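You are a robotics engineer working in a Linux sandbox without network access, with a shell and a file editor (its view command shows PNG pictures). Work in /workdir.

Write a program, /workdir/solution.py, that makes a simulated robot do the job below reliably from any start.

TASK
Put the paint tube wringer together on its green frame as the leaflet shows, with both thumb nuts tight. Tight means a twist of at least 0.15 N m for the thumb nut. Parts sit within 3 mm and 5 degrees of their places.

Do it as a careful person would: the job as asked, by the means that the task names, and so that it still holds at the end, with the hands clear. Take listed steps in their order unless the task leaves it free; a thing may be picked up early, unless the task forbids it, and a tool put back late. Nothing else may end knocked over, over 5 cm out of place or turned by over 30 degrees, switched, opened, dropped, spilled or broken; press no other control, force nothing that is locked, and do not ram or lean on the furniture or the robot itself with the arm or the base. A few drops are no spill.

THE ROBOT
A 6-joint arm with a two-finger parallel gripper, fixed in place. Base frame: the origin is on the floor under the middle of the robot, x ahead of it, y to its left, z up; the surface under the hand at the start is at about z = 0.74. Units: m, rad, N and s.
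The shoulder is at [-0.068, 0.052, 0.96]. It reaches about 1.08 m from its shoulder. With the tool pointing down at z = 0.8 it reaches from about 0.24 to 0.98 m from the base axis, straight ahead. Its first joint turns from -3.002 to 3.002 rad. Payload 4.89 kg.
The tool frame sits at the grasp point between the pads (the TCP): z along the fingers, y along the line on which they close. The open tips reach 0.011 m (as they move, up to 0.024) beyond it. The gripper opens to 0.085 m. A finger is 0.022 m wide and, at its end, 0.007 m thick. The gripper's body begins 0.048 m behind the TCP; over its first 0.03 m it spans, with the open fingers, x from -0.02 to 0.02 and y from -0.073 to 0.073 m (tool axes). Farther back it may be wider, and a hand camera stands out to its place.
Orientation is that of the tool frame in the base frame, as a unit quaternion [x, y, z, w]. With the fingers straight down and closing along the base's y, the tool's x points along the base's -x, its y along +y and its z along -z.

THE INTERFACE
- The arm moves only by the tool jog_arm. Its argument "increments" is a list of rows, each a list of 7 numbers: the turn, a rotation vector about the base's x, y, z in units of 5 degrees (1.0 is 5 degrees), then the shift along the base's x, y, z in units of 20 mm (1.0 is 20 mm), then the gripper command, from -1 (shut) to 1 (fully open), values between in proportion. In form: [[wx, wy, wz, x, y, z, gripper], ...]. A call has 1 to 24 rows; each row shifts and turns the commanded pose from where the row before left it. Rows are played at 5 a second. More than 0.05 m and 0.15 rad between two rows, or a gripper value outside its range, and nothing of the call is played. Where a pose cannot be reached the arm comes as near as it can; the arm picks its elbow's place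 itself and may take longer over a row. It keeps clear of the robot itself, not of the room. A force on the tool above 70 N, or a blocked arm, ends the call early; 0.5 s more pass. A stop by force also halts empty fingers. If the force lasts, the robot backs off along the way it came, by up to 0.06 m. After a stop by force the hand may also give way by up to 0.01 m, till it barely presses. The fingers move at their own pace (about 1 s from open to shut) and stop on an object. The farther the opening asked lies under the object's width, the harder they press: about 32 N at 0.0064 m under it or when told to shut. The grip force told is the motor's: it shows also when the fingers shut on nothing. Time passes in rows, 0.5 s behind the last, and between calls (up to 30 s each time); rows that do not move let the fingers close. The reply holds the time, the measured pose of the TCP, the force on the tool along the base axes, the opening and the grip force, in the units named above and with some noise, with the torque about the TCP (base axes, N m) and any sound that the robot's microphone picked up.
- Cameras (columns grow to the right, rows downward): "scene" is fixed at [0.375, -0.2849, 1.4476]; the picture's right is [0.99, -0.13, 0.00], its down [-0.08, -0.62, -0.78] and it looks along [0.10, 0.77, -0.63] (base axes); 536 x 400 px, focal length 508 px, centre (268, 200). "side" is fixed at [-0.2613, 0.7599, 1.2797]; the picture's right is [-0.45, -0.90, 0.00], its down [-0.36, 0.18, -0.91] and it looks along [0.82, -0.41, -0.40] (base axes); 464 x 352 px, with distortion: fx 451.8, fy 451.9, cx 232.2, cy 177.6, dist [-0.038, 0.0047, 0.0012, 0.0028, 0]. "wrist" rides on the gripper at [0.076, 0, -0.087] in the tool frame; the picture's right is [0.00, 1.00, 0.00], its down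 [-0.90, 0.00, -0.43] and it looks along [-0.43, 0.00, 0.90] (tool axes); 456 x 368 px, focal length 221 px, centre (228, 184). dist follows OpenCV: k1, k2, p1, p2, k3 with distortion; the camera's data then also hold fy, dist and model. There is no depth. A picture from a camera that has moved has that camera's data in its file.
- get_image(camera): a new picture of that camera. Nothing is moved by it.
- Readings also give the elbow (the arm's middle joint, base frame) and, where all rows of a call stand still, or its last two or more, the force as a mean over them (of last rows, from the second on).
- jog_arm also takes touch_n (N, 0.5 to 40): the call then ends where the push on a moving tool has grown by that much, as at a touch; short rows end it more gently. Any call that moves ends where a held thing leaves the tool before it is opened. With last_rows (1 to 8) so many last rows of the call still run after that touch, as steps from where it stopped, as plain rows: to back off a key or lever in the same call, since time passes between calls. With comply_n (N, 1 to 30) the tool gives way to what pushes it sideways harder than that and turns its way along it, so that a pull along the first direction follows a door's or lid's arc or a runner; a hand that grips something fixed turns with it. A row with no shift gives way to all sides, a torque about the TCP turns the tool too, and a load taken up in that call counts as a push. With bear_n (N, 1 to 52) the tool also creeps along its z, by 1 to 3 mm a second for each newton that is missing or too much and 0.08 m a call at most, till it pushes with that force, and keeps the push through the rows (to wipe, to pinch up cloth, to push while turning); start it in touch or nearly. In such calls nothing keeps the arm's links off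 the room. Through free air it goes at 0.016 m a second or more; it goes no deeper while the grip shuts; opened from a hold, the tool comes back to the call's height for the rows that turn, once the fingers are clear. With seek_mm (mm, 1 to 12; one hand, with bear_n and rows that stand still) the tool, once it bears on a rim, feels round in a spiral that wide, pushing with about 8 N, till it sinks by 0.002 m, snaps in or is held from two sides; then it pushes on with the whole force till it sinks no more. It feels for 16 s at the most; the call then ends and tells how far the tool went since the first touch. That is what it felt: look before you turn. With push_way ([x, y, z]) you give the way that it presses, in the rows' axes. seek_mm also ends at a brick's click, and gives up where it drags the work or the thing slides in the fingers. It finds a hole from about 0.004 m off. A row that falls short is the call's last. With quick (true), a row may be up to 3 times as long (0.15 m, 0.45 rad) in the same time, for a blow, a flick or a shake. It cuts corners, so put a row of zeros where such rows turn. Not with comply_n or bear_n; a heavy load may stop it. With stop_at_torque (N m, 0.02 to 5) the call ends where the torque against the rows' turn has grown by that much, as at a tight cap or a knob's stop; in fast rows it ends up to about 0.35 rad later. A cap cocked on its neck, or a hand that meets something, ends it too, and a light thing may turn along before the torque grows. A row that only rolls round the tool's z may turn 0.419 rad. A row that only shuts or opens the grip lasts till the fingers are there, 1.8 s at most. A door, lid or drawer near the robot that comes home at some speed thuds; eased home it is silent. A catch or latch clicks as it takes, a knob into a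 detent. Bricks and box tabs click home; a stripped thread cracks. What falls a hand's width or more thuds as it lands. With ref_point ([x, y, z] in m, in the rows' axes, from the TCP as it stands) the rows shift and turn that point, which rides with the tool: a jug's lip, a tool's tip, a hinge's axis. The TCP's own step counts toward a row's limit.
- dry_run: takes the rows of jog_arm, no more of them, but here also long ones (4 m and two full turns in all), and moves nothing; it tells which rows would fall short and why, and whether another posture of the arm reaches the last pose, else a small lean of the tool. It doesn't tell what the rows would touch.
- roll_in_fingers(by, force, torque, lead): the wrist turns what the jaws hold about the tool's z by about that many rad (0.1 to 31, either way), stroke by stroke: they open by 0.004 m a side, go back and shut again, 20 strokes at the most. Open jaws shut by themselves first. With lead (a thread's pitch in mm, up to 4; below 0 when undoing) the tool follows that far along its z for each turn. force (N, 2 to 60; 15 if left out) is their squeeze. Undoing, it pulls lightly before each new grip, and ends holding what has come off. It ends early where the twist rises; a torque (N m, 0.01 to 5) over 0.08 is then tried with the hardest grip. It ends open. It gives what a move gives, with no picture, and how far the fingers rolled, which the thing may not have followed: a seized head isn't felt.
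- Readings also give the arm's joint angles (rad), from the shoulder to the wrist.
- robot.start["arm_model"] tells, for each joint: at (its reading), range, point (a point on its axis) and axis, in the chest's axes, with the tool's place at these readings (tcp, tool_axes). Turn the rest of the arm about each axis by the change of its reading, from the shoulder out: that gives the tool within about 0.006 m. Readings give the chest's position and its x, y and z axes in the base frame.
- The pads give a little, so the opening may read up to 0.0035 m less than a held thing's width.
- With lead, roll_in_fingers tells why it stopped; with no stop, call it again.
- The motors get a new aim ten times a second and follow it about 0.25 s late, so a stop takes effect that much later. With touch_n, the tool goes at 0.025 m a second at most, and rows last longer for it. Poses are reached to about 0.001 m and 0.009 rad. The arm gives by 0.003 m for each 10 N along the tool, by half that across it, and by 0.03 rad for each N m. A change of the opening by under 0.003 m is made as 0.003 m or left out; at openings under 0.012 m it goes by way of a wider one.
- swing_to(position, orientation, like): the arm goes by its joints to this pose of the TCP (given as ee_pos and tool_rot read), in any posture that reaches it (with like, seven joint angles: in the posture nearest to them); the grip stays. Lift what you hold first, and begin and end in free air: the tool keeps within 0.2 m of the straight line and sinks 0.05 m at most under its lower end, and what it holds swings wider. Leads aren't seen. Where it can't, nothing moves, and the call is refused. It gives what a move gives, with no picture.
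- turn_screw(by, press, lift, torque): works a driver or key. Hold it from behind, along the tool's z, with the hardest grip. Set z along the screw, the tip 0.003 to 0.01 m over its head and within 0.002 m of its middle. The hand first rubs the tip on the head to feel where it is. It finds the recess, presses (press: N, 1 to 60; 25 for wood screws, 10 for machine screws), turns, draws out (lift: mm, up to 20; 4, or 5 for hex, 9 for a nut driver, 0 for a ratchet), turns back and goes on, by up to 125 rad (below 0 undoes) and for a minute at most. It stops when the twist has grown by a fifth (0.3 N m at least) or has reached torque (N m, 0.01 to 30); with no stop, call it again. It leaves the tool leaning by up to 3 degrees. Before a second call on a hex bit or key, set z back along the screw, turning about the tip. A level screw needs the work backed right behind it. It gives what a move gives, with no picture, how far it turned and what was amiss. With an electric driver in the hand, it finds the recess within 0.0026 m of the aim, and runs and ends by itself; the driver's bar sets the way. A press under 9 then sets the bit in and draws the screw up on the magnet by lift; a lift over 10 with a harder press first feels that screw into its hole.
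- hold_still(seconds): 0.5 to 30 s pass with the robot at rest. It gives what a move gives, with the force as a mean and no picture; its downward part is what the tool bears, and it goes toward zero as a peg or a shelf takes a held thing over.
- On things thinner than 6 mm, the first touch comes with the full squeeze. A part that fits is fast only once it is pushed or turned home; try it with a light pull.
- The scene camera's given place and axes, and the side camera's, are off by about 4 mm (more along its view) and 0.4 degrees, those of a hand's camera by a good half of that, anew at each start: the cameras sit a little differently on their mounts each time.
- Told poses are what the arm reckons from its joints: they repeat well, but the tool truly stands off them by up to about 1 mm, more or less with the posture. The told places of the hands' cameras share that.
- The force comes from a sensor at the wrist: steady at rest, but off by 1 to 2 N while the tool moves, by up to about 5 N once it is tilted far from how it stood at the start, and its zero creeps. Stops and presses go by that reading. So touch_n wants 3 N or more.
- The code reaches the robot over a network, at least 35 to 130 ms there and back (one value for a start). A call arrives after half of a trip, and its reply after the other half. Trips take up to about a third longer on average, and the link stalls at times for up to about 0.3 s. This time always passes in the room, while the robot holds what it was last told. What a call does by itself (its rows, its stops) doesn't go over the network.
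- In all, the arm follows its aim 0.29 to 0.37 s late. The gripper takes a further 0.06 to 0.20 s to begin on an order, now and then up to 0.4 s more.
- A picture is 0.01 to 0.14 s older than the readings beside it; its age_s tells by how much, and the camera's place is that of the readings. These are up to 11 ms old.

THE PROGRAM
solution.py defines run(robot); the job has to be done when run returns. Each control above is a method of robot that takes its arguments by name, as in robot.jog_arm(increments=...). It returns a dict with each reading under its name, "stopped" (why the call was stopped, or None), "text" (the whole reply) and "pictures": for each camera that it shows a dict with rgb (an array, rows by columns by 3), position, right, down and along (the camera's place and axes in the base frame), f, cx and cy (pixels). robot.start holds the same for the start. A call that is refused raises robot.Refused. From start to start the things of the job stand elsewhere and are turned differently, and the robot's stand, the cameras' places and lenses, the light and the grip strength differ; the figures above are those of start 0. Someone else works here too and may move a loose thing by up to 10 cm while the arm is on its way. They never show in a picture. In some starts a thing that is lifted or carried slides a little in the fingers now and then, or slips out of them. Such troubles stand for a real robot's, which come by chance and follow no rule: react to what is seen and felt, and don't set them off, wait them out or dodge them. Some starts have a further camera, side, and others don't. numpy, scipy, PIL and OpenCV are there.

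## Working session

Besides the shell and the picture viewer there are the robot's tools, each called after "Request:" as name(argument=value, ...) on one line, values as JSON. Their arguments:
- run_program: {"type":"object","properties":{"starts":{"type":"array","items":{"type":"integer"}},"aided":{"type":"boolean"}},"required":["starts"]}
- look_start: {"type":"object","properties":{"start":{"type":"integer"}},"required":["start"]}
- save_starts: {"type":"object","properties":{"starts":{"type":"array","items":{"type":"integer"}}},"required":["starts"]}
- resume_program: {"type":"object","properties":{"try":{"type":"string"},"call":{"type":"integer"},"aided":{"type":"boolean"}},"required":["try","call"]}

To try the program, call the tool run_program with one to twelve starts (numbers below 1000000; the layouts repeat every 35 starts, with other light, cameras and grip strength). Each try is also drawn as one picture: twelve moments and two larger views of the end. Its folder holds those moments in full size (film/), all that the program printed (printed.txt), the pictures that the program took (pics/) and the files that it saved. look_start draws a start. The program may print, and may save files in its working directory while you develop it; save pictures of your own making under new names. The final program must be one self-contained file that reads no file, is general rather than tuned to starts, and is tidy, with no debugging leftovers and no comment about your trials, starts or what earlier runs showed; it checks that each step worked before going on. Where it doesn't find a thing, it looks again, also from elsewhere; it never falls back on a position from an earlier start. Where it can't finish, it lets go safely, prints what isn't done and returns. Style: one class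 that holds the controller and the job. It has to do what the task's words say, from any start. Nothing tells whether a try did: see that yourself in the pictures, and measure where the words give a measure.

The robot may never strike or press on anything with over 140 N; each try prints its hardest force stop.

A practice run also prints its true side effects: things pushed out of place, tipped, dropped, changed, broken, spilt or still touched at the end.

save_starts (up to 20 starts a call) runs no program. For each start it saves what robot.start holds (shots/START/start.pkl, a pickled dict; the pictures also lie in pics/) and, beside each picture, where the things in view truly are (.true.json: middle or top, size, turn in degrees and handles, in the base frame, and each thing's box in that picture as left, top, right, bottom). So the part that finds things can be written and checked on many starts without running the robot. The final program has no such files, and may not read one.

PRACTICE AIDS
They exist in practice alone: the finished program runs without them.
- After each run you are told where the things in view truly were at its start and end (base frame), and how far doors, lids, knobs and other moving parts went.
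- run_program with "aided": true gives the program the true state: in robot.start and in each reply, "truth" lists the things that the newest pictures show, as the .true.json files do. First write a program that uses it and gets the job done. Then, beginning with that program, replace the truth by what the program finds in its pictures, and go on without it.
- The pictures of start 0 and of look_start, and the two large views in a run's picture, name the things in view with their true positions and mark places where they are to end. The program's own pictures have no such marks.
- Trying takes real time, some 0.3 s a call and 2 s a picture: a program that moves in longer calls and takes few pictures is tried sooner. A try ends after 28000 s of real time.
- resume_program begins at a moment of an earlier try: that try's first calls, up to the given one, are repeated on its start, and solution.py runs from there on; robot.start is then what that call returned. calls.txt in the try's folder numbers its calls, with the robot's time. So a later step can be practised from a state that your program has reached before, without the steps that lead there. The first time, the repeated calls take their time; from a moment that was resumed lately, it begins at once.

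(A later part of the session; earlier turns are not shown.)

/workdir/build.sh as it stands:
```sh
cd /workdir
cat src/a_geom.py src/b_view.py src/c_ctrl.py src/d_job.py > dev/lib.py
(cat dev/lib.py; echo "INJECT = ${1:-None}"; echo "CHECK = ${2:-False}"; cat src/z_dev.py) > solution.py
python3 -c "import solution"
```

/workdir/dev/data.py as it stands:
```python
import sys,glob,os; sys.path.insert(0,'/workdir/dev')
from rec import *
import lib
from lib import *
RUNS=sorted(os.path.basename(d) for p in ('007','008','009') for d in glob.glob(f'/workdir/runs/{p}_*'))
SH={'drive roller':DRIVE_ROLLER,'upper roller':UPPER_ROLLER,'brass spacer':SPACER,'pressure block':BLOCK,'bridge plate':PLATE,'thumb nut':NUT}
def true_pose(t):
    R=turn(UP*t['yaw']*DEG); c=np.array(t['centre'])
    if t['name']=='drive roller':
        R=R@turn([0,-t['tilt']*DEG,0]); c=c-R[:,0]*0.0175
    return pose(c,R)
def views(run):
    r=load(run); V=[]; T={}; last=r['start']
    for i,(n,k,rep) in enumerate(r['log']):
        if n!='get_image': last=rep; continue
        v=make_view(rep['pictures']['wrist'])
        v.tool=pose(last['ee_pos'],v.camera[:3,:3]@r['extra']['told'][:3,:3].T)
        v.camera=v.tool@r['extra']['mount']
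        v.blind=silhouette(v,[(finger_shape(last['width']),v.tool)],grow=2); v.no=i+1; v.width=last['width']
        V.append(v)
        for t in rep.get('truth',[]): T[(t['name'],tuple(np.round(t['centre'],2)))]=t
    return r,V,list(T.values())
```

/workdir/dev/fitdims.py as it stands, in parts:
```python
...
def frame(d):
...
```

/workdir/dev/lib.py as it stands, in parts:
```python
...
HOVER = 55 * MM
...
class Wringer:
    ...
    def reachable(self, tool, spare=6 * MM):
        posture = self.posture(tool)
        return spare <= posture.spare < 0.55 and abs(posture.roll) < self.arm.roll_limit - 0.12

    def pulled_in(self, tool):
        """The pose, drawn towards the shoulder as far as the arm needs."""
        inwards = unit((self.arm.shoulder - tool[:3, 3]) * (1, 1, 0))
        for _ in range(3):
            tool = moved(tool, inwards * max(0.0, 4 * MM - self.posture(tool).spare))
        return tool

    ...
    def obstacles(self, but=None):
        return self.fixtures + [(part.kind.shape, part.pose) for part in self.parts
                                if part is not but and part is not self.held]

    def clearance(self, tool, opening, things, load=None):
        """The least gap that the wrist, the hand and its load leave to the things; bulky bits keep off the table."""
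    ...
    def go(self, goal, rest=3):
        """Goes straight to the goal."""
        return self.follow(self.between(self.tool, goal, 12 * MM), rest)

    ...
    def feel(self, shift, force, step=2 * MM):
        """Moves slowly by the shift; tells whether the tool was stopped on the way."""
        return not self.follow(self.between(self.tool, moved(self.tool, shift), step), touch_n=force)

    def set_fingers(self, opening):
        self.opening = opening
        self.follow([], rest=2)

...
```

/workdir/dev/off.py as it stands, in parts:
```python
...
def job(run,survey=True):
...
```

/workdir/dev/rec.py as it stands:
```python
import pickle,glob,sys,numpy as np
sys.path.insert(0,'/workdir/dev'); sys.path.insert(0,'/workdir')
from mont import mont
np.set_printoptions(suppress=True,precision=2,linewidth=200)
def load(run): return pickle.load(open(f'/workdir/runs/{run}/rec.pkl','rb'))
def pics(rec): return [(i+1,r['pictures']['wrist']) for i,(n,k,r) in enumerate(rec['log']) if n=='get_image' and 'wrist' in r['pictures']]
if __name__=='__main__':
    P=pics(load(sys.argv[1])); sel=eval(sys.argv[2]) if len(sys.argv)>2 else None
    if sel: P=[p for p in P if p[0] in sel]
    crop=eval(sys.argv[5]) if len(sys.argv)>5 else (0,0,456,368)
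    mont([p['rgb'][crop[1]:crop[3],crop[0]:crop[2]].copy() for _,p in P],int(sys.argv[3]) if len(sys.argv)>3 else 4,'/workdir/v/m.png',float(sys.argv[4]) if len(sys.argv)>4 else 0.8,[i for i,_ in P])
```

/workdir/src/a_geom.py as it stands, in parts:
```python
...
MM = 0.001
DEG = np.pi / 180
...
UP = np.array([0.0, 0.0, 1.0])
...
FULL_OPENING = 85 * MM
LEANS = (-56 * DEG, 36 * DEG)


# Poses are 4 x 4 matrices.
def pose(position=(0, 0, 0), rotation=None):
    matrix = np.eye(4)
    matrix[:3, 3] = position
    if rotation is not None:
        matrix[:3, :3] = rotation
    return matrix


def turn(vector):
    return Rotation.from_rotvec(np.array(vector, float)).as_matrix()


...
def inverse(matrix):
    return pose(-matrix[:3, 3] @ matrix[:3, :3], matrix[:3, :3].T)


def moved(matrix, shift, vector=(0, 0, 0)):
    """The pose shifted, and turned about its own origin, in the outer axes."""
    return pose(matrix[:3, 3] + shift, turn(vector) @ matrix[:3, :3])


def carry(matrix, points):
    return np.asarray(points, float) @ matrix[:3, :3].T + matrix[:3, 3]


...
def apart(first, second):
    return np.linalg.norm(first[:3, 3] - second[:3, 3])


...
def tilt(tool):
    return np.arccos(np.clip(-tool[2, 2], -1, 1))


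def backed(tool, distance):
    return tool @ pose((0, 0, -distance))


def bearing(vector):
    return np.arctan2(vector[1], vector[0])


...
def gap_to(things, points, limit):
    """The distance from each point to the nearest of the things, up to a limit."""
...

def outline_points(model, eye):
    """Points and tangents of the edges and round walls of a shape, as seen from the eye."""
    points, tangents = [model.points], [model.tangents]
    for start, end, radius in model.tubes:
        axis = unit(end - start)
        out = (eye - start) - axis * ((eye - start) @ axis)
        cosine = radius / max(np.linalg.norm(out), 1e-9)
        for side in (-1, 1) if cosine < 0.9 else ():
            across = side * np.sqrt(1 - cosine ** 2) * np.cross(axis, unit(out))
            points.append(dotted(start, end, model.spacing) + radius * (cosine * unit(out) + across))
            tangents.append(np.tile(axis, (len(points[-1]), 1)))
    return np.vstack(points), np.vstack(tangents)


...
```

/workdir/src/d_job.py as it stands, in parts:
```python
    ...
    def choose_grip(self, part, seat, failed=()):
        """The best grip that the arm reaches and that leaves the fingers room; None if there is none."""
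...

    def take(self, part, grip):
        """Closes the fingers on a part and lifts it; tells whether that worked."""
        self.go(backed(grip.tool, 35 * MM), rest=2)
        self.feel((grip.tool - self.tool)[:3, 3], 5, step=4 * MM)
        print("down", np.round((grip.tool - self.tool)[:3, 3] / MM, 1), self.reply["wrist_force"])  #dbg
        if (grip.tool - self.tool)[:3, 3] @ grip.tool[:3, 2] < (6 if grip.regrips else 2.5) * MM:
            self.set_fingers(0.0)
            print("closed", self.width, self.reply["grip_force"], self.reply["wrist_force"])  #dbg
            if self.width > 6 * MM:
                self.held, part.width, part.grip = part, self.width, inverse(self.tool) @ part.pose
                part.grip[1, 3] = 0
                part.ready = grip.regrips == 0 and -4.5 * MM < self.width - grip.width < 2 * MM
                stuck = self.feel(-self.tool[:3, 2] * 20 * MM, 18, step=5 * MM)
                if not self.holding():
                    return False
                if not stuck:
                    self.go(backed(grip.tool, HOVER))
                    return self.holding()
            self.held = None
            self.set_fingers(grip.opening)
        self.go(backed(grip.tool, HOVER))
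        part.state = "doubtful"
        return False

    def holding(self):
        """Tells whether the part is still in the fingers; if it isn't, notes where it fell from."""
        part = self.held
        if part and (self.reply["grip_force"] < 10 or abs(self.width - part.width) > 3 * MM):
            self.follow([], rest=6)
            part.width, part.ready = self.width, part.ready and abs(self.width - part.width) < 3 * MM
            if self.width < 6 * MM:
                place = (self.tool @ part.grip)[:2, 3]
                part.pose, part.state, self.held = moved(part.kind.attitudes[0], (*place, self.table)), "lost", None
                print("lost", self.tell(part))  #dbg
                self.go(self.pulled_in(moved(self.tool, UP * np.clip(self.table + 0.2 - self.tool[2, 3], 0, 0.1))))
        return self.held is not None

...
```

View /workdir/runs/025_start120/film.png

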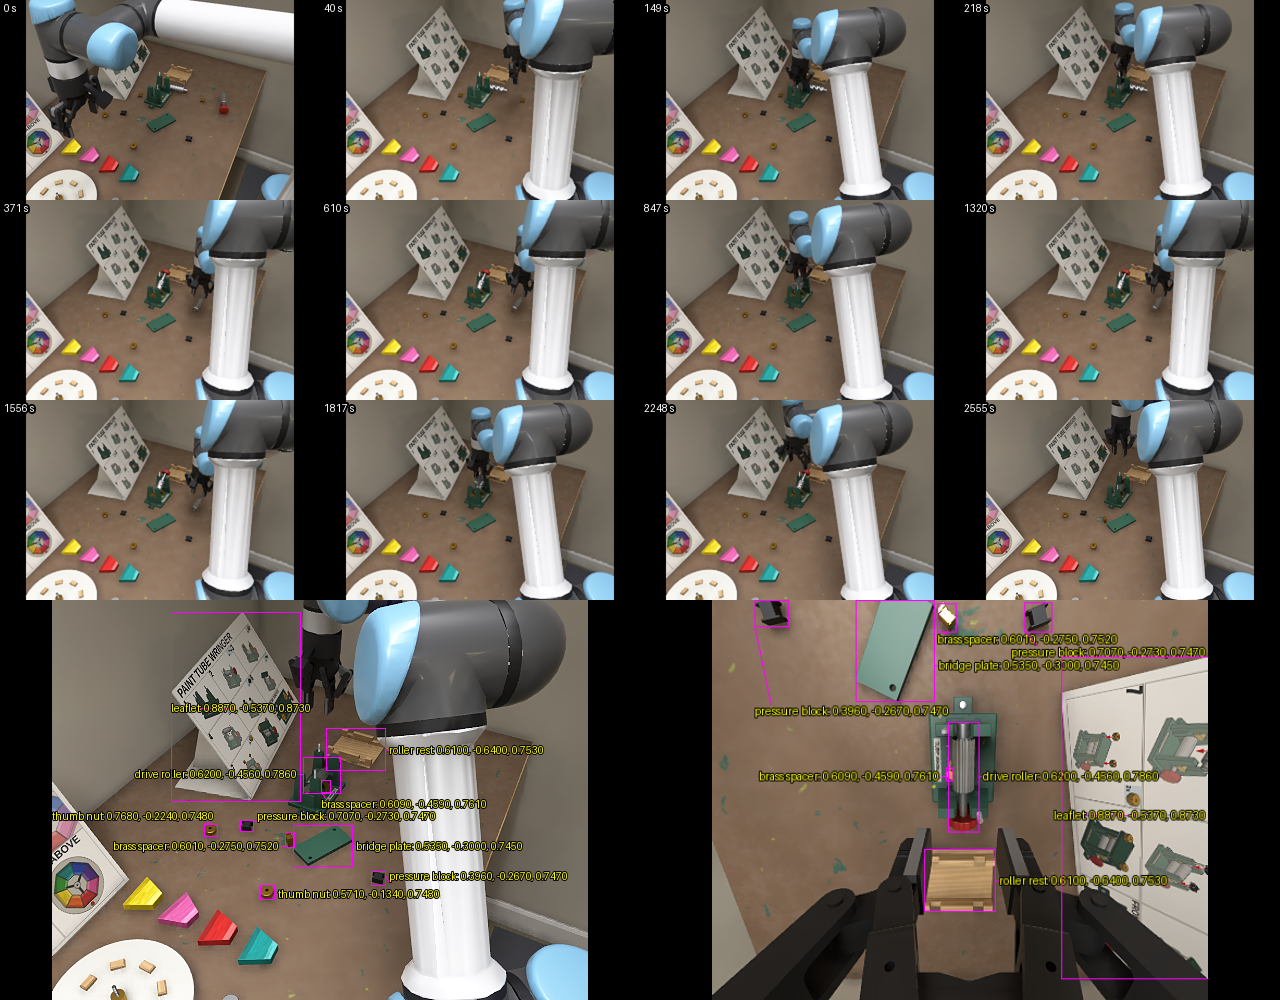

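```bash
cd /workdir/dev && python3 - <<'E'
from data import *
r=load('025_start120'); F=inverse(r['extra']['frame']); fy=bearing(r['extra']['frame'][:,0])/DEG
for i in range(52,145):
    n,k,rep=r['log'][i-1]
    if n=='get_image':
        print(i,'pic',[(t['name'][:3],np.round(carry(F,t['centre'])/MM).astype(int).tolist(),round(t['yaw']-fy),t['tilt']) for t in rep.get('truth',[]) if t['name'][:3] in('dri','bra','upp')])
    elif i>93:
        T=pose(rep['ee_pos'],Rotation.from_quat(rep['tool_rot']).as_matrix())
        print(i,len(k.get('increments',[])),rep['time_s'],np.round(carry(F,rep['ee_pos'])/MM,1),round(bearing((F@T)[:,0])/DEG),round(tilt(T)/DEG),'w',rep['width'],rep['wrist_force'],rep['stopped'] or '',[l for l in rep['text'].split('\n') if 'sound' in l or 'heard' in l] or '')
E
```

```text
57 pic [('dri', [16, 0, 43], 0, 10), ('upp', [87, -53, 14], 100, 12), ('bra', [-30, 81, 6], -71, 0), ('bra', [71, -191, 6], -82, 0)]
60 pic [('dri', [16, 0, 43], 0, 10), ('upp', [87, -53, 14], 100, 12), ('bra', [-30, 81, 6], -71, 0), ('bra', [71, -191, 6], -82, 0)]
67 pic [('dri', [16, 0, 43], 0, 10), ('upp', [87, -53, 14], 100, 12), ('bra', [-45, 0, 134], 0, 0), ('bra', [71, -191, 6], -82, 0)]
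74 pic [('dri', [16, 0, 43], 0, 10), ('upp', [87, -53, 14], 100, 12), ('bra', [-46, 0, 105], 0, 0), ('bra', [71, -191, 6], -82, 0)]
80 pic [('dri', [16, 0, 43], 0, 10), ('upp', [87, -53, 14], 100, 12), ('bra', [-46, 0, 56], 0, 1), ('bra', [71, -191, 6], -82, 0)]
82 pic [('dri', [16, 0, 43], 0, 10), ('upp', [87, -53, 14], 100, 12), ('bra', [-46, 0, 56], 0, 1), ('bra', [71, -191, 6], -82, 0)]
89 pic [('dri', [16, 0, 43], 0, 10), ('upp', [87, -53, 14], 100, 12), ('bra', [-46, 0, 56], 0, 1), ('bra', [44, 0, 135], 0, 0)]
91 pic [('dri', [16, 0, 43], 0, 10), ('upp', [87, -53, 14], 100, 12), ('bra', [-46, 0, 56], 0, 1), ('bra', [44, 0, 105], 0, 0)]
94 2 224.4 [45.2 -0.6 81.4] -90 0 w 0.0189 [0.1, -0.6, 0.5] stopped in row 2: the force on the tool changed by as much as was asked; the commanded pose now lies on the row's line, as far along as the tool got 
95 2 225.7 [45.2 -0.6 81.4] -90 0 w 0.0276 [0.0, -0.1, -0.5]  
96 10 228.3 [ 44.4  -1.4 152.8] -90 0 w 0.0276 [0.6, 0.3, -0.9]  
97 pic [('dri', [16, 0, 43], 0, 10), ('upp', [87, -54, 14], 100, 11), ('bra', [-46, 0, 56], 0, 1), ('bra', [44, 0, 57], 0, 2)]
98 20 233.3 [ 78.2 -44.1 118.4] 145 1 w 0.0851 [-0.1, 0.3, -0.3]  
99 pic [('dri', [16, 0, 43], 0, 10), ('upp', [87, -54, 14], 100, 11), ('bra', [-46, 0, 56], 0, 1), ('bra', [44, 0, 57], 0, 2)]
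100 15 237.1 [ 64.8 -86.1 110.8] -121 14 w 0.0851 [-0.2, 0.1, -1.4]  
101 pic [('dri', [16, 0, 43], 0, 10), ('upp', [87, -54, 14], 100, 11), ('bra', [-46, 0, 56], 0, 1), ('bra', [44, 0, 57], 0, 2)]
102 12 240.2 [ 97.2 -72.5 116.4] -56 5 w 0.0851 [-0.3, 0.6, -1.1]  
103 pic [('dri', [16, 0, 43], 0, 10), ('upp', [87, -54, 14], 100, 11), ('bra', [-46, 0, 56], 0, 1), ('bra', [44, 0, 57], 0, 2)]
104 16 244.2 [114.  -36.2 114. ] -151 26 w 0.0851 [1.5, 0.7, 0.4]  
105 pic [('dri', [16, 0, 43], 0, 10), ('upp', [87, -54, 14], 100, 11), ('bra', [-46, 0, 56], 0, 1), ('bra', [44, 0, 57], 0, 2)]
106 14 277.7 [101.4 -60.8  82.8] -81 10 w 0.0437 [1.2, -0.7, -0.5]  
107 pic [('dri', [16, 0, 43], 0, 10), ('upp', [87, -54, 14], 100, 11), ('bra', [-46, 0, 56], 0, 1), ('bra', [44, 0, 57], 0, 2)]
108 4 279.8 [ 96.5 -62.7  63.7] -80 10 w 0.0437 [1.1, -0.3, -0.7]  
109 9 282.2 [ 91.1 -61.7  28.2] -80 10 w 0.0437 [0.6, 0.6, 0.1]  
110 2 283.9 [ 91.1 -61.8  28.4] -80 10 w 0.0269 [0.4, 0.4, 0.2]  
111 4 285.3 [ 94.9 -61.5  47.9] -80 10 w 0.0269 [0.4, 0.2, -2.5]  
112 6 287.1 [100.4 -61.1  83.3] -80 10 w 0.0269 [0.7, 0.1, -2.4]  
113 18 291.5 [ -8.7  -0.  156.3] -180 0 w 0.0269 [0.6, -0.1, -1.2]  
114 pic [('dri', [20, 0, 67], 0, 35), ('upp', [-2, 0, 142], 0, 2), ('bra', [-46, 0, 53], 0, 5), ('bra', [18, -11, 21], 148, 90)]
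115 6 293.7 [ -9.3  -0.3 121.7] -180 0 w 0.0269 [-0.1, -0.2, -1.9]  
116 pic [('dri', [20, 0, 67], 0, 35), ('upp', [-2, 0, 108], 0, 2), ('bra', [-46, 0, 53], 0, 5), ('bra', [18, -11, 21], 148, 90)]
117 4 295.5 [ -8.1  -0.9 121.3] -180 0 w 0.0269 [0.3, 0.8, -1.9]  
118 3 296.8 [ -8.5  -0.  120.7] -180 0 w 0.0269 [0.1, -0.5, -1.6]  
119 20 299.0 [ -8.2   0.5 112.6] 180 0 w 0.0269 [0.7, 0.7, -0.4] stopped in row 8: the force on the tool changed by as much as was asked; the commanded pose now lies on the row's line, as far along as the tool got 
120 16 300.3 [ -8.6   0.5 112.4] 180 0 w 0.0269 [1.3, 0.9, -0.1] stopped in row 4: the force on the tool changed by as much as was asked; the commanded pose now lies on the row's line, as far along as the tool got 
121 4 301.8 [ -8.7   0.4 121.3] -180 0 w 0.0269 [0.3, 0.1, -1.5]  
122 pic [('dri', [20, 0, 67], 0, 35), ('upp', [-2, 0, 107], 0, 3), ('bra', [-46, 0, 53], 0, 5), ('bra', [18, -11, 21], 148, 90)]
123 4 303.6 [ -5.5  -0.6 121.8] -180 6 w 0.0269 [1.1, -0.1, -1.4]  
124 pic [('dri', [20, 0, 67], 0, 35), ('upp', [0, -1, 107], 0, 3), ('bra', [-46, 0, 53], 0, 5), ('bra', [18, -11, 21], 148, 90)]
125 4 305.5 [ -5.5  -0.6 121.8] -180 6 w 0.0269 [1.1, 0.2, -1.5]  
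126 20 307.8 [ -7.1  -0.7 112.2] -180 5 w 0.0269 [1.2, -0.1, -0.6] stopped in row 9: the force on the tool changed by as much as was asked; the commanded pose now lies on the row's line, as far along as the tool got 
127 15 309.2 [ -6.2  -0.  111.8] -180 6 w 0.0269 [0.7, 0.0, -1.2] stopped in row 4: the force on the tool changed by as much as was asked; the commanded pose now lies on the row's line, as far along as the tool got 
128 4 310.6 [ -6.   -1.  122.1] -180 6 w 0.0269 [0.6, 0.4, -1.5]  
129 pic [('dri', [20, 0, 67], 0, 34), ('upp', [0, -1, 109], 0, 3), ('bra', [-46, 0, 53], 0, 5), ('bra', [18, -11, 21], 148, 90)]
130 6 312.9 [ -9.1   0.4 156.6] 180 0 w 0.0269 [0.6, -1.0, -2.3]  
131 17 317.6 [  20.  -180.9   70.1] 180 15 w 0.0269 [0.8, 0.2, -1.9]  
132 16 321.4 [  19.5 -180.3   30.3] 180 15 w 0.0269 [1.3, 0.2, 1.0] stopped in row 16: the force on the tool changed by as much as was asked; the commanded pose now lies on the row's line, as far along as the tool got 
133 2 322.8 [  19.5 -180.3   30.3] 180 15 w 0.0405 [1.0, -0.4, 0.7]  
134 8 325.1 [  34.1 -180.6   83.2] 180 15 w 0.0405 [1.4, -0.2, -0.3]  
135 9 327.5 [   8.2 -163.7  116.2] 140 5 w 0.0851 [-0.2, -0.5, 0.6]  
136 pic [('dri', [20, 0, 67], 0, 34), ('upp', [23, -186, 14], 0, 25), ('bra', [-46, 0, 53], 0, 5), ('bra', [18, -11, 21], 148, 90)]
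137 14 331.1 [  -8.6 -203.1  110.7] -141 14 w 0.0851 [-0.9, -0.7, -0.7]  
138 pic [('dri', [20, 0, 67], 0, 34), ('upp', [23, -186, 14], 0, 25), ('bra', [-46, 0, 53], 0, 5), ('bra', [18, -11, 21], 148, 90)]
139 14 334.6 [  32.8 -200.1  116.3] -60 5 w 0.0851 [0.2, -0.5, 0.1]  
140 pic [('dri', [20, 0, 67], 0, 34), ('upp', [23, -186, 14], 0, 25), ('bra', [-46, 0, 53], 0, 5), ('bra', [18, -11, 21], 148, 90)]
141 14 338.1 [  46.5 -157.1  113. ] -141 26 w 0.0851 [1.7, 0.4, 0.5]  
142 pic [('dri', [20, 0, 67], 0, 34), ('upp', [23, -186, 14], 0, 25), ('bra', [-46, 0, 53], 0, 5), ('bra', [18, -11, 21], 148, 90)]
143 9 370.6 [  24.3 -186.6   84.2] 180 0 w 0.0437 [0.4, -0.4, 0.5]  
144 pic [('dri', [20, 0, 67], 0, 34), ('upp', [23, -186, 14], 0, 25), ('bra', [-46, 0, 53], 0, 5), ('bra', [18, -11, 21], 148, 90)]
```

```bash
cd /workdir && python3 - <<'E'
import glob,re
for d in sorted(glob.glob('runs/0*')):
    try: L=open(d+'/notes.txt').read().split('\n')
    except: continue
    if any('inject' in l for l in L) or d<'runs/014' : continue
    out=[]
    for i,l in enumerate(L):
        if '] lost' in l:
            prev=[m.split()[1] for m in L[:i] if len(m.split())>1][-1]
            nxt=[m for m in L[i:] if '] measured' in m]
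            p=lambda m:tuple(int(float(x)) for x in re.findall(r'-?\d+\.?\d*',m.split('[')[2].split(']')[0]))
            try: out.append(f"{l.split()[2][:3]}@{prev}{p(l)[:2]}->{p(nxt[0]) if nxt else None}")
            except Exception as e: out.append(l[:50])
    if out: print(d[5:],sum('] closed' in l for l in L),' '.join(out).replace(', ',','))
E
```

```text
014_start3 8 [182] lost 0.0367 [203] lost 0.0432
015_start5 18 [64] lost 0.0 [139] lost 0.0 [158] lost 0.0 [269] lost 0.0 [523] lost 0.0
015_start9 11 [321] lost 0.0
018_start23 12 bri@closed(-145,-86)->(-196,-106,4)
018_start33 12 pre@closed(6,-38)->(58,-121,7)
021_start19 11 bra@closed(-53,99)->(-57,104,6) thu@closed(-57,-19)->(-90,-22,7)
021_start25 11 bra@closed(-67,-157)->(-68,-163,5)
022_start54 19 dri@insert(0,0)->(-1,0,48) dri@closed(5,0)->(-1,0,48) upp@closed(139,92)->(181,111,13) bri@closed(30,-48)->(73,-107,7) bri@closed(20,-195)->(21,-228,4) thu@closed(-45,-27)->(-45,-18,110) thu@closed(-25,-54)->(-55,-84,7)
025_start109 10 dri@closed(311,-49)->(306,-47,15)
025_start113 12 bra@closed(-84,-12)->(-120,-24,6) thu@closed(53,24)->(117,48,12)
025_start120 27 upp@closed(22,-185)->(27,-210,13) upp@parking(19,-141)->(6,-146,13) upp@closed(6,-145)->(7,-157,13) upp@closed(26,-180)->(28,-178,13) upp@closed(6,-48)->(23,-94,13) upp@closed(3,-18)->(9,0,60)
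025_start121 13 bra@closed(-153,-56)->(-214,-126,9) thu@closed(-119,-89)->(-137,-107,7)
```

```bash
cd /workdir && python3 - <<'E'
def sub(p,old,new):
    s=open(p).read(); assert s.count(old)==1,(p,old); open(p,'w').write(s.replace(old,new))
a='src/a_geom.py'; d='src/d_job.py'
sub(a,'''def outline_points(model, eye):''','''def skin(model):
    """Points on the edges of a shape and all over its round walls."""
    return np.vstack([model.points[::2]] + [outline_points(model, eye)[0][len(model.points)::2] for eye in ALL_ROUND])


def outline_points(model, eye):''')
sub(a,'''LEANS = (-56 * DEG, 36 * DEG)
''','''LEANS = (-56 * DEG, 36 * DEG)
ALL_ROUND = np.array([(1, 0, 0), (0, 1, 0), (0, 0, 1), (1, 1, 1), (1, -1, 1)])
''')
sub(d,'''    def take(self, part, grip):''','''    def way_out(self, part, grip):
        """The level shift that draws a gripped part from under what overhangs it; zero if it lifts clear."""
        things, points = self.obstacles(but=part), carry(part.pose, skin(part.kind.shape))
        lift = np.outer(np.arange(0.005, 0.08, 0.005), -grip.tool[:3, 2])

        def gap(shifts):
            return gap_to(things, (points + shifts[:, None]).reshape(-1, 3), 4 * MM).min()

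        least, best = gap(np.zeros((1, 3))) - 1 * MM, np.zeros(3)
        for length, angle in product((0.012, 0.024, 0.036, 0.05), range(0, 360, 15)) if gap(lift) < least else ():
            shift = turn(UP * angle * DEG)[:, 0] * length
            tools = [backed(moved(grip.tool, shift), back) for back in (0, HOVER)]
            if (gap(np.outer((0.25, 0.5, 0.75, 1), shift)) > least and gap(shift + lift) > gap(best + lift) + 1 * MM
                    and all(self.reachable(tool, 2 * MM) and self.clearance(tool, grip.width, things) > 0
                            for tool in tools)):
                best = shift
        return best

    def take(self, part, grip):''')
E
sh build.sh None False; cd dev; cat t3.py | head -50; cat off.py
```

```text
from off import *
import time
lib.print=lambda *a,**k:None
runs=RUNS+['015_start4','015_start8','015_start11']
for run in runs[int(sys.argv[1])::2]:
    j,r,V=job(run); o=[]; t0=time.time(); worst=0
    for kind,seat in j.to_do:
        parts=[p for p in j.parts if p.kind is kind and p.state!='fitted']
        part=min(parts,key=lambda p:apart(p.pose,j.frame@seat))
        t1=time.time(); g=j.choose_grip(part,seat); worst=max(worst,time.time()-t1)
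        if g is None: o.append(kind.name[:5]+' NONE drag %s'%(j.choose_drag(part) is not None))
        elif g.regrips or g.gap<5*MM or tilt(g.tool)>7*DEG: o.append('%s r%d t%d c%d g%.0f'%(kind.name[:7],g.regrips,tilt(g.tool)/DEG,abs(np.arcsin(g.tool[2,1]))/DEG,g.gap/MM))
        part.pose=j.frame@seat; part.state='fitted'
    print(run[9:],'%.0fs %.1f'%(time.time()-t0,worst),o,flush=True)
"""offline job from a recorded run's truth"""
from data import *
cv2.setNumThreads(1)
KINDS={k.name:k for k in LEAFLET_ORDER}
class R: pass
def job(run,survey=True):
    r,V,T=views(run); ro=R(); ro.start=r['start']; j=Wringer(ro); j.frame=r['extra']['frame']; j.table=j.frame[2,3]; j.finds=[]; j.mount=r['extra']['mount']
    j.fixtures=[(FRAME,j.frame),(BENCH_END,j.frame)]
    first={}
    for n,k,rep in r['log'][:27]:
        for t in rep.get('truth',[]): first[(t['name'],tuple(np.round(t['centre'],2)))]=t
    for t in first.values():
        if t['name']=='leaflet':
            Rz=turn(UP*t['yaw']*DEG); 
            if (Rz[:,1]@j.frame[:3,1])<0: Rz=Rz@turn(UP*np.pi)
            c=np.array(t['centre']); c[2]=j.table
            j.fixtures.append((LEAFLET,pose(c-Rz[:,1]*0.0935,Rz)))
        elif t['name']=='roller rest':
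            c=np.array(t['centre']); c[2]=j.table; j.fixtures.append((ROLLER_REST,pose(c,turn(UP*t['yaw']*DEG))))
        elif t['name'] in KINDS:
            t=dict(t)
            if t['name']=='drive roller': t['tilt']=-3.9 if t['centre'][2]<0.76 else 0
            j.add_part(KINDS[t['name']],true_pose(t),'seen')
    j.bare=np.ones(CHART.shape[:2],np.float32)
    return j,r,V
```

```bash
cd /workdir && python3 - <<'E'
def sub(p,old,new):
    s=open(p).read(); assert s.count(old)==1,(p,old); open(p,'w').write(s.replace(old,new))
a='src/a_geom.py'; d='src/d_job.py'
sub(a,'''    """Points on the edges of a shape and all over its round walls."""
    return np.vstack([model.points[::2]] + [outline_points(model, eye)[0][len(model.points)::2] for eye in ALL_ROUND])
''','''    """Points on the edges of a shape and along the sides of its prisms."""
    sides = [np.linspace(*np.split(corners[::2], 2), 7).reshape(-1, 3) for corners in model.corners]
    return np.vstack([model.points[::2]] + sides)
'''.replace("np.linspace(*np.split(corners[::2], 2), 7)","np.linspace(*np.split(corners, 2), 7)"))
sub(a,'''ALL_ROUND = np.array([(1, 0, 0), (0, 1, 0), (0, 0, 1), (1, 1, 1), (1, -1, 1)])
''','')
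s=open(d).read()
old=s[s.index("    def take(self"):s.index("    def holding(self")]
new='''    def take(self, part, grip):
        """Closes the fingers on a part and lifts it; tells whether that worked."""
        aside = self.way_out(part, grip)
        self.go(backed(grip.tool, 35 * MM), rest=2)
        self.feel((grip.tool - self.tool)[:3, 3], 5, step=4 * MM)
        print("down", np.round((grip.tool - self.tool)[:3, 3] / MM, 1), self.reply["wrist_force"])  #dbg
        if (grip.tool - self.tool)[:3, 3] @ grip.tool[:3, 2] < (6 if grip.regrips else 2.5) * MM:
            self.set_fingers(0.0)
            print("closed", self.width, self.reply["grip_force"], self.reply["wrist_force"])  #dbg
            if self.width > 6 * MM:
                self.held, part.width, part.grip = part, self.width, inverse(self.tool) @ part.pose
                part.grip[1, 3] = 0
                part.ready = grip.regrips == 0 and -4.5 * MM < self.width - grip.width < 2 * MM
                if aside.any(): print("aside", np.round(self.frame[:3, :3].T @ aside / MM))  #dbg
                stuck = aside.any() and self.feel(aside + UP * 0.5 * MM, 18, step=3 * MM)
                stuck = stuck or self.feel(-self.tool[:3, 2] * 20 * MM, 18, step=5 * MM)
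                if not self.holding():
                    return False
                if not stuck:
                    self.go(backed(moved(grip.tool, aside), HOVER))
                    return self.holding()
            self.held = None
            self.set_fingers(grip.opening)
        self.go(self.pulled_in(backed(self.tool, HOVER)))
        part.state = "doubtful"
        return False

'''
open(d,'w').write(s.replace(old,new))
E
sh build.sh None False; cd dev; cat > t6.py <<'E'
from off import *
import time
lib.print=lambda *a,**k:None
runs=RUNS+['015_start4','015_start8','015_start11','025_start120']
for run in runs[int(sys.argv[1])::2]:
    j,r,V=job(run); o=[]; worst=0
    for kind,seat in j.to_do:
        parts=[p for p in j.parts if p.kind is kind and p.state!='fitted']
        part=min(parts,key=lambda p:apart(p.pose,j.frame@seat))
        g=j.choose_grip(part,seat)
        if g is not None:
            t1=time.time(); w=j.way_out(part,g); worst=max(worst,time.time()-t1)
            if w.any() or time.time()-t1>0.5: o.append((kind.name,np.round(carry(inverse(j.frame),part.pose[:3,3])/MM),np.round(j.frame[:3,:3].T@w/MM)))
        part.pose=j.frame@seat; part.state='fitted'
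    print(run[4:],'%.1f'%worst,o,end=' | ',flush=True)
E
(OMP_NUM_THREADS=1 python3 t6.py 0 > /tmp/a.txt 2>&1 & OMP_NUM_THREADS=1 python3 t6.py 1 > /tmp/b.txt 2>&1; wait); cat /tmp/a.txt; echo; cat /tmp/b.txt
```

```text
start0 0.0 [] | start1 0.0 [] | start12 0.0 [] | start14 0.0 [] | start2 0.0 [] | start5 0.0 [] | start7 0.0 [] | start16 0.0 [] | start20 0.0 [] | start23 0.0 [] | start26 0.0 [] | start30 0.0 [] | start32 0.0 [] | start4 0.0 [] | start11 0.0 [] | 
start27 0.0 [] | start10 0.0 [] | start13 0.0 [] | start15 1.2 [('upper roller', array([ 87., -54.,  14.]), array([ -0., -24.,   0.]))] | start3 0.0 [] | start6 0.0 [] | start9 0.0 [] | start18 0.0 [] | start21 0.0 [] | start24 0.0 [] | start28 0.0 [] | start31 0.0 [] | start33 0.0 [] | start8 0.0 [] | start120 1.8 [('upper roller', array([ 87., -53.,  14.]), array([  0., -24.,   0.]))] | 
```

Request:
run_program(starts=[155,125,126,129,131,133,135,136,137], aided=true)

```text
start 155: the program ran to its end; ended at 822 s after 226 calls; force stops 0; side effects: none; picture: runs/026_start155/film.png
truly, at the start (base frame, m): drive roller middle [0.338, -0.534, 0.757], turned 108.0 degrees; upper roller middle [0.566, -0.527, 0.754], turned 10.0 degrees; brass spacer middle [0.701, -0.411, 0.746], turned -161.0 degrees; pressure block middle [0.396, -0.267, 0.747], turned -80.0 degrees; brass spacer middle [0.428, -0.511, 0.746], turned -172.0 degrees; pressure block middle [0.707, -0.273, 0.747], turned 109.0 degrees; bridge plate middle [0.535, -0.3, 0.745], turned -117.0 degrees; thumb nut middle [0.571, -0.134, 0.748], turned -157.0 degrees; thumb nut middle [0.768, -0.224, 0.748], turned 127.0 degrees
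truly, at the end (base frame, m): drive roller middle [0.62, -0.458, 0.782], turned -90.0 degrees; upper roller middle [0.62, -0.44, 0.81], turned -90.0 degrees; brass spacer middle [0.62, -0.395, 0.796], turned -90.0 degrees; pressure block middle [0.62, -0.485, 0.825], turned -91.0 degrees; brass spacer middle [0.62, -0.485, 0.796], turned -90.0 degrees; pressure block middle [0.62, -0.395, 0.825], turned 90.0 degrees; bridge plate middle [0.62, -0.439, 0.838], turned 90.0 degrees; thumb nut middle [0.638, -0.485, 0.851], turned 151.0 degrees; thumb nut middle [0.602, -0.395, 0.851], turned 79.0 degrees; roller rest middle [0.61, -0.64, 0.753], turned -90.0 degrees; leaflet middle [0.887, -0.537, 0.873], turned -77.0 degrees

start 125: the program ran to its end; ended at 1340 s after 414 calls; force stops 0; side effects: none; picture: runs/026_start125/film.png
truly, at the start (base frame, m): drive roller middle [0.754, 0.206, 0.757], turned -43.0 degrees; upper roller middle [0.635, 0.43, 0.763], turned -168.0 degrees; brass spacer middle [0.518, 0.385, 0.746], turned 149.0 degrees; pressure block middle [0.62, 0.581, 0.747], turned -37.0 degrees; brass spacer middle [0.745, 0.655, 0.746], turned -48.0 degrees; pressure block middle [0.845, 0.386, 0.747], turned 150.0 degrees; bridge plate middle [0.618, 0.466, 0.745], turned -43.0 degrees; thumb nut middle [0.517, 0.591, 0.748], turned -60.0 degrees; thumb nut middle [0.837, 0.461, 0.748], turned 54.0 degrees; teal colour block middle [0.343, 0.739, 0.748], turned -39.0 degrees
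truly, at the end (base frame, m): drive roller middle [0.727, 0.503, 0.782], turned -45.0 degrees; upper roller middle [0.713, 0.517, 0.81], turned 135.0 degrees; brass spacer middle [0.746, 0.484, 0.796], turned 135.0 degrees; pressure block middle [0.682, 0.548, 0.825], turned -45.0 degrees; brass spacer middle [0.682, 0.548, 0.796], turned -45.0 degrees; pressure block middle [0.746, 0.484, 0.825], turned 135.0 degrees; bridge plate middle [0.714, 0.516, 0.838], turned -45.0 degrees; thumb nut middle [0.67, 0.535, 0.851], turned -97.0 degrees; thumb nut middle [0.759, 0.497, 0.851], turned -81.0 degrees; roller rest middle [0.766, 0.309, 0.753], turned -53.0 degrees; leaflet middle [0.879, 0.748, 0.873], turned -38.0 degrees

start 126: the program ran to its end; ended at 934 s after 272 calls; force stops 0; side effects: none; picture: runs/026_start126/film.png
truly, at the start (base frame, m): drive roller middle [0.49, -0.752, 0.757], turned 21.0 degrees; upper roller middle [0.631, -0.621, 0.753], turned 51.0 degrees; brass spacer middle [0.551, -0.452, 0.746], turned -6.0 degrees; pressure block middle [0.688, -0.455, 0.747], turned -7.0 degrees; brass spacer middle [0.716, -0.502, 0.746], turned -135.0 degrees; pressure block middle [0.752, -0.254, 0.747], turned -28.0 degrees; bridge plate middle [0.28, -0.562, 0.745], turned 123.0 degrees; thumb nut middle [0.509, -0.363, 0.748], turned 121.0 degrees; thumb nut middle [0.686, -0.39, 0.748], turned 46.0 degrees; teal colour block middle [0.774, -0.166, 0.748], turned -129.0 degrees; red colour block middle [0.834, -0.226, 0.748], turned -129.0 degrees; knurled knob middle [0.845, -0.081, 0.748], turned -135.0 degrees
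truly, at the end (base frame, m): drive roller middle [0.538, -0.55, 0.782], turned -135.0 degrees; upper roller middle [0.552, -0.537, 0.81], turned 45.0 degrees; brass spacer middle [0.583, -0.505, 0.796], turned 45.0 degrees; pressure block middle [0.583, -0.506, 0.825], turned 45.0 degrees; brass spacer middle [0.52, -0.569, 0.796], turned -134.0 degrees; pressure block middle [0.52, -0.569, 0.825], turned 45.0 degrees; bridge plate middle [0.551, -0.538, 0.838], turned 45.0 degrees; thumb nut middle [0.571, -0.493, 0.851], turned 100.0 degrees; thumb nut middle [0.533, -0.582, 0.851], turned -15.0 degrees; roller rest middle [0.403, -0.672, 0.753], turned -135.0 degrees; leaflet middle [0.79, -0.7, 0.873], turned -132.0 degrees

start 129: the program ran to its end; ended at 838 s after 228 calls; force stops 0; side effects: none; picture: runs/026_start129/film.png
truly, at the start (base frame, m): drive roller middle [0.068, -0.74, 0.757], turned -39.0 degrees; upper roller middle [0.348, -0.531, 0.763], turned 118.0 degrees; brass spacer middle [0.532, -0.566, 0.746], turned -26.0 degrees; pressure block middle [0.457, -0.403, 0.747], turned 11.0 degrees; brass spacer middle [0.589, -0.614, 0.746], turned 128.0 degrees; pressure block middle [0.261, -0.669, 0.747], turned 50.0 degrees; bridge plate middle [0.322, -0.558, 0.745], turned -155.0 degrees; thumb nut middle [0.4, -0.396, 0.748], turned -130.0 degrees; thumb nut middle [0.454, -0.767, 0.748], turned -41.0 degrees
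truly, at the end (base frame, m): drive roller middle [0.397, -0.692, 0.782], turned -135.0 degrees; upper roller middle [0.409, -0.68, 0.81], turned 45.0 degrees; brass spacer middle [0.442, -0.647, 0.796], turned 45.0 degrees; pressure block middle [0.378, -0.711, 0.825], turned 45.0 degrees; brass spacer middle [0.378, -0.711, 0.796], turned -135.0 degrees; pressure block middle [0.442, -0.647, 0.825], turned 45.0 degrees; bridge plate middle [0.41, -0.679, 0.838], turned 45.0 degrees; thumb nut middle [0.391, -0.723, 0.851], turned 180.0 degrees; thumb nut middle [0.429, -0.634, 0.851], turned 34.0 degrees; roller rest middle [0.262, -0.813, 0.753], turned -135.0 degrees; leaflet middle [0.591, -0.879, 0.873], turned -129.0 degrees

start 131: the program ran to its end; ended at 1101 s after 267 calls; force stops 0; side effects: none; picture: runs/026_start131/film.png
truly, at the start (base frame, m): drive roller middle [0.749, -0.512, 0.757], turned 111.0 degrees; upper roller middle [0.485, -0.586, 0.763], turned -66.0 degrees; brass spacer middle [0.765, -0.389, 0.746], turned 120.0 degrees; pressure block middle [0.656, -0.38, 0.747], turned -32.0 degrees; brass spacer middle [0.633, -0.276, 0.746], turned -142.0 degrees; pressure block middle [0.755, -0.283, 0.747], turned -43.0 degrees; bridge plate middle [0.473, -0.536, 0.745], turned -104.0 degrees; thumb nut middle [0.706, -0.714, 0.748], turned 159.0 degrees; thumb nut middle [0.394, -0.523, 0.748], turned -99.0 degrees
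truly, at the end (base frame, m): drive roller middle [0.62, -0.558, 0.782], turned -90.0 degrees; upper roller middle [0.62, -0.539, 0.81], turned -90.0 degrees; brass spacer middle [0.62, -0.495, 0.796], turned 90.0 degrees; pressure block middle [0.62, -0.495, 0.825], turned 90.0 degrees; brass spacer middle [0.62, -0.585, 0.796], turned -90.0 degrees; pressure block middle [0.62, -0.585, 0.825], turned -90.0 degrees; bridge plate middle [0.62, -0.54, 0.838], turned -90.0 degrees; thumb nut middle [0.638, -0.585, 0.851], turned 138.0 degrees; thumb nut middle [0.602, -0.495, 0.851], turned -100.0 degrees; roller rest middle [0.61, -0.74, 0.753], turned -90.0 degrees; leaflet middle [0.912, -0.49, 0.873], turned -89.0 degrees

start 133: the program ran to its end; ended at 970 s after 283 calls; force stops 0; side effects: none; picture: runs/026_start133/film.png
truly, at the start (base frame, m): drive roller middle [0.813, 0.304, 0.757], turned 24.0 degrees; upper roller middle [0.562, 0.432, 0.753], turned 140.0 degrees; brass spacer middle [0.497, 0.707, 0.746], turned -116.0 degrees; pressure block middle [0.444, 0.691, 0.747], turned 145.0 degrees; brass spacer middle [0.494, 0.831, 0.746], turned 108.0 degrees; pressure block middle [0.31, 0.738, 0.747], turned 67.0 degrees; bridge plate middle [0.589, 0.355, 0.745], turned -41.0 degrees; thumb nut middle [0.712, 0.552, 0.748], turned 8.0 degrees; thumb nut middle [0.812, 0.511, 0.748], turned -8.0 degrees
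truly, at the end (base frame, m): drive roller middle [0.621, 0.539, 0.782], turned -45.0 degrees; upper roller middle [0.607, 0.552, 0.81], turned 135.0 degrees; brass spacer middle [0.576, 0.584, 0.796], turned -45.0 degrees; pressure block middle [0.576, 0.583, 0.825], turned 135.0 degrees; brass spacer middle [0.64, 0.52, 0.796], turned 136.0 degrees; pressure block middle [0.64, 0.52, 0.825], turned 135.0 degrees; bridge plate middle [0.608, 0.552, 0.838], turned -45.0 degrees; thumb nut middle [0.563, 0.571, 0.851], turned -50.0 degrees; thumb nut middle [0.652, 0.533, 0.851], turned -36.0 degrees; roller rest middle [0.742, 0.403, 0.753], turned -45.0 degrees; leaflet middle [0.83, 0.719, 0.873], turned -43.0 degrees

start 135: the program ran to its end; ended at 1049 s after 298 calls; force stops 0; side effects: none; picture: runs/026_start135/film.png
truly, at the start (base frame, m): drive roller middle [0.998, 0.039, 0.757], turned 114.0 degrees; upper roller middle [0.815, -0.072, 0.763], turned 128.0 degrees; brass spacer middle [0.827, 0.077, 0.746], turned -138.0 degrees; pressure block middle [0.726, 0.104, 0.747], turned -100.0 degrees; brass spacer middle [0.884, -0.149, 0.746], turned -179.0 degrees; pressure block middle [0.995, -0.125, 0.747], turned 168.0 degrees; bridge plate middle [0.79, -0.109, 0.745], turned -93.0 degrees; thumb nut middle [0.897, 0.126, 0.748], turned -152.0 degrees; thumb nut middle [0.777, 0.128, 0.748], turned 87.0 degrees
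truly, at the end (base frame, m): drive roller middle [0.92, -0.057, 0.782], turned -90.0 degrees; upper roller middle [0.92, -0.039, 0.81], turned 90.0 degrees; brass spacer middle [0.92, 0.005, 0.796], turned -90.0 degrees; pressure block middle [0.92, -0.085, 0.825], turned -90.0 degrees; brass spacer middle [0.92, -0.085, 0.796], turned -90.0 degrees; pressure block middle [0.92, 0.005, 0.825], turned -90.0 degrees; bridge plate middle [0.92, -0.039, 0.838], turned -90.0 degrees; thumb nut middle [0.902, 0.005, 0.851], turned 169.0 degrees; thumb nut middle [0.938, -0.085, 0.851], turned 19.0 degrees; roller rest middle [0.91, -0.24, 0.753], turned -90.0 degrees; leaflet middle [1.201, 0.029, 0.873], turned -95.0 degrees

start 136: the program ran to its end; ended at 1036 s after 262 calls; force stops 0; side effects: none; picture: runs/026_start136/film.png
truly, at the start (base frame, m): drive roller middle [0.734, 0.394, 0.757], turned 38.0 degrees; upper roller middle [0.617, 0.539, 0.756], turned -122.0 degrees; brass spacer middle [0.485, 0.658, 0.746], turned 152.0 degrees; pressure block middle [0.388, 0.296, 0.747], turned 161.0 degrees; brass spacer middle [0.339, 0.521, 0.746], turned 116.0 degrees; pressure block middle [0.464, 0.604, 0.747], turned 114.0 degrees; bridge plate middle [0.625, 0.256, 0.745], turned -127.0 degrees; thumb nut middle [0.47, 0.545, 0.748], turned 149.0 degrees; thumb nut middle [0.457, 0.436, 0.748], turned 119.0 degrees; teal colour block middle [0.272, 0.668, 0.748], turned -39.0 degrees; red colour block middle [0.332, 0.728, 0.748], turned -39.0 degrees
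truly, at the end (base frame, m): drive roller middle [0.656, 0.432, 0.782], turned -45.0 degrees; upper roller middle [0.643, 0.446, 0.81], turned 135.0 degrees; brass spacer middle [0.612, 0.478, 0.796], turned 135.0 degrees; pressure block middle [0.675, 0.414, 0.825], turned 135.0 degrees; brass spacer middle [0.675, 0.414, 0.796], turned 136.0 degrees; pressure block middle [0.611, 0.477, 0.825], turned 135.0 degrees; bridge plate middle [0.643, 0.445, 0.838], turned 135.0 degrees; thumb nut middle [0.688, 0.426, 0.851], turned 104.0 degrees; thumb nut middle [0.599, 0.465, 0.851], turned 91.0 degrees; roller rest middle [0.778, 0.297, 0.753], turned -45.0 degrees; leaflet middle [0.822, 0.664, 0.873], turned -52.0 degrees

start 137: the program ran to its end; ended at 923 s after 273 calls; force stops 0; side effects: none; picture: runs/026_start137/film.png
truly, at the start (base frame, m): drive roller middle [0.785, -0.342, 0.764], turned -124.0 degrees; upper roller middle [0.879, -0.413, 0.757], turned -53.0 degrees; brass spacer middle [0.873, 0.094, 0.746], turned -1.0 degrees; pressure block middle [0.908, 0.0, 0.747], turned 64.0 degrees; brass spacer middle [0.942, -0.124, 0.746], turned 103.0 degrees; pressure block middle [0.753, -0.068, 0.747], turned 7.0 degrees; bridge plate middle [0.776, 0.043, 0.745], turned -79.0 degrees; thumb nut middle [0.879, 0.155, 0.748], turned -130.0 degrees; thumb nut middle [0.944, -0.23, 0.748], turned -81.0 degrees; roller rest middle [0.824, -0.347, 0.753], turned -124.0 degrees
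truly, at the end (base frame, m): drive roller middle [0.87, -0.157, 0.782], turned -90.0 degrees; upper roller middle [0.87, -0.139, 0.81], turned -90.0 degrees; brass spacer middle [0.87, -0.185, 0.796], turned 90.0 degrees; pressure block middle [0.87, -0.095, 0.825], turned 90.0 degrees; brass spacer middle [0.87, -0.095, 0.796], turned 90.0 degrees; pressure block middle [0.87, -0.185, 0.825], turned 90.0 degrees; bridge plate middle [0.87, -0.14, 0.838], turned -90.0 degrees; thumb nut middle [0.888, -0.185, 0.851], turned 172.0 degrees; thumb nut middle [0.852, -0.095, 0.851], turned -30.0 degrees; roller rest middle [0.824, -0.347, 0.753], turned -124.0 degrees; leaflet middle [1.139, -0.113, 0.873], turned -86.0 degrees
```

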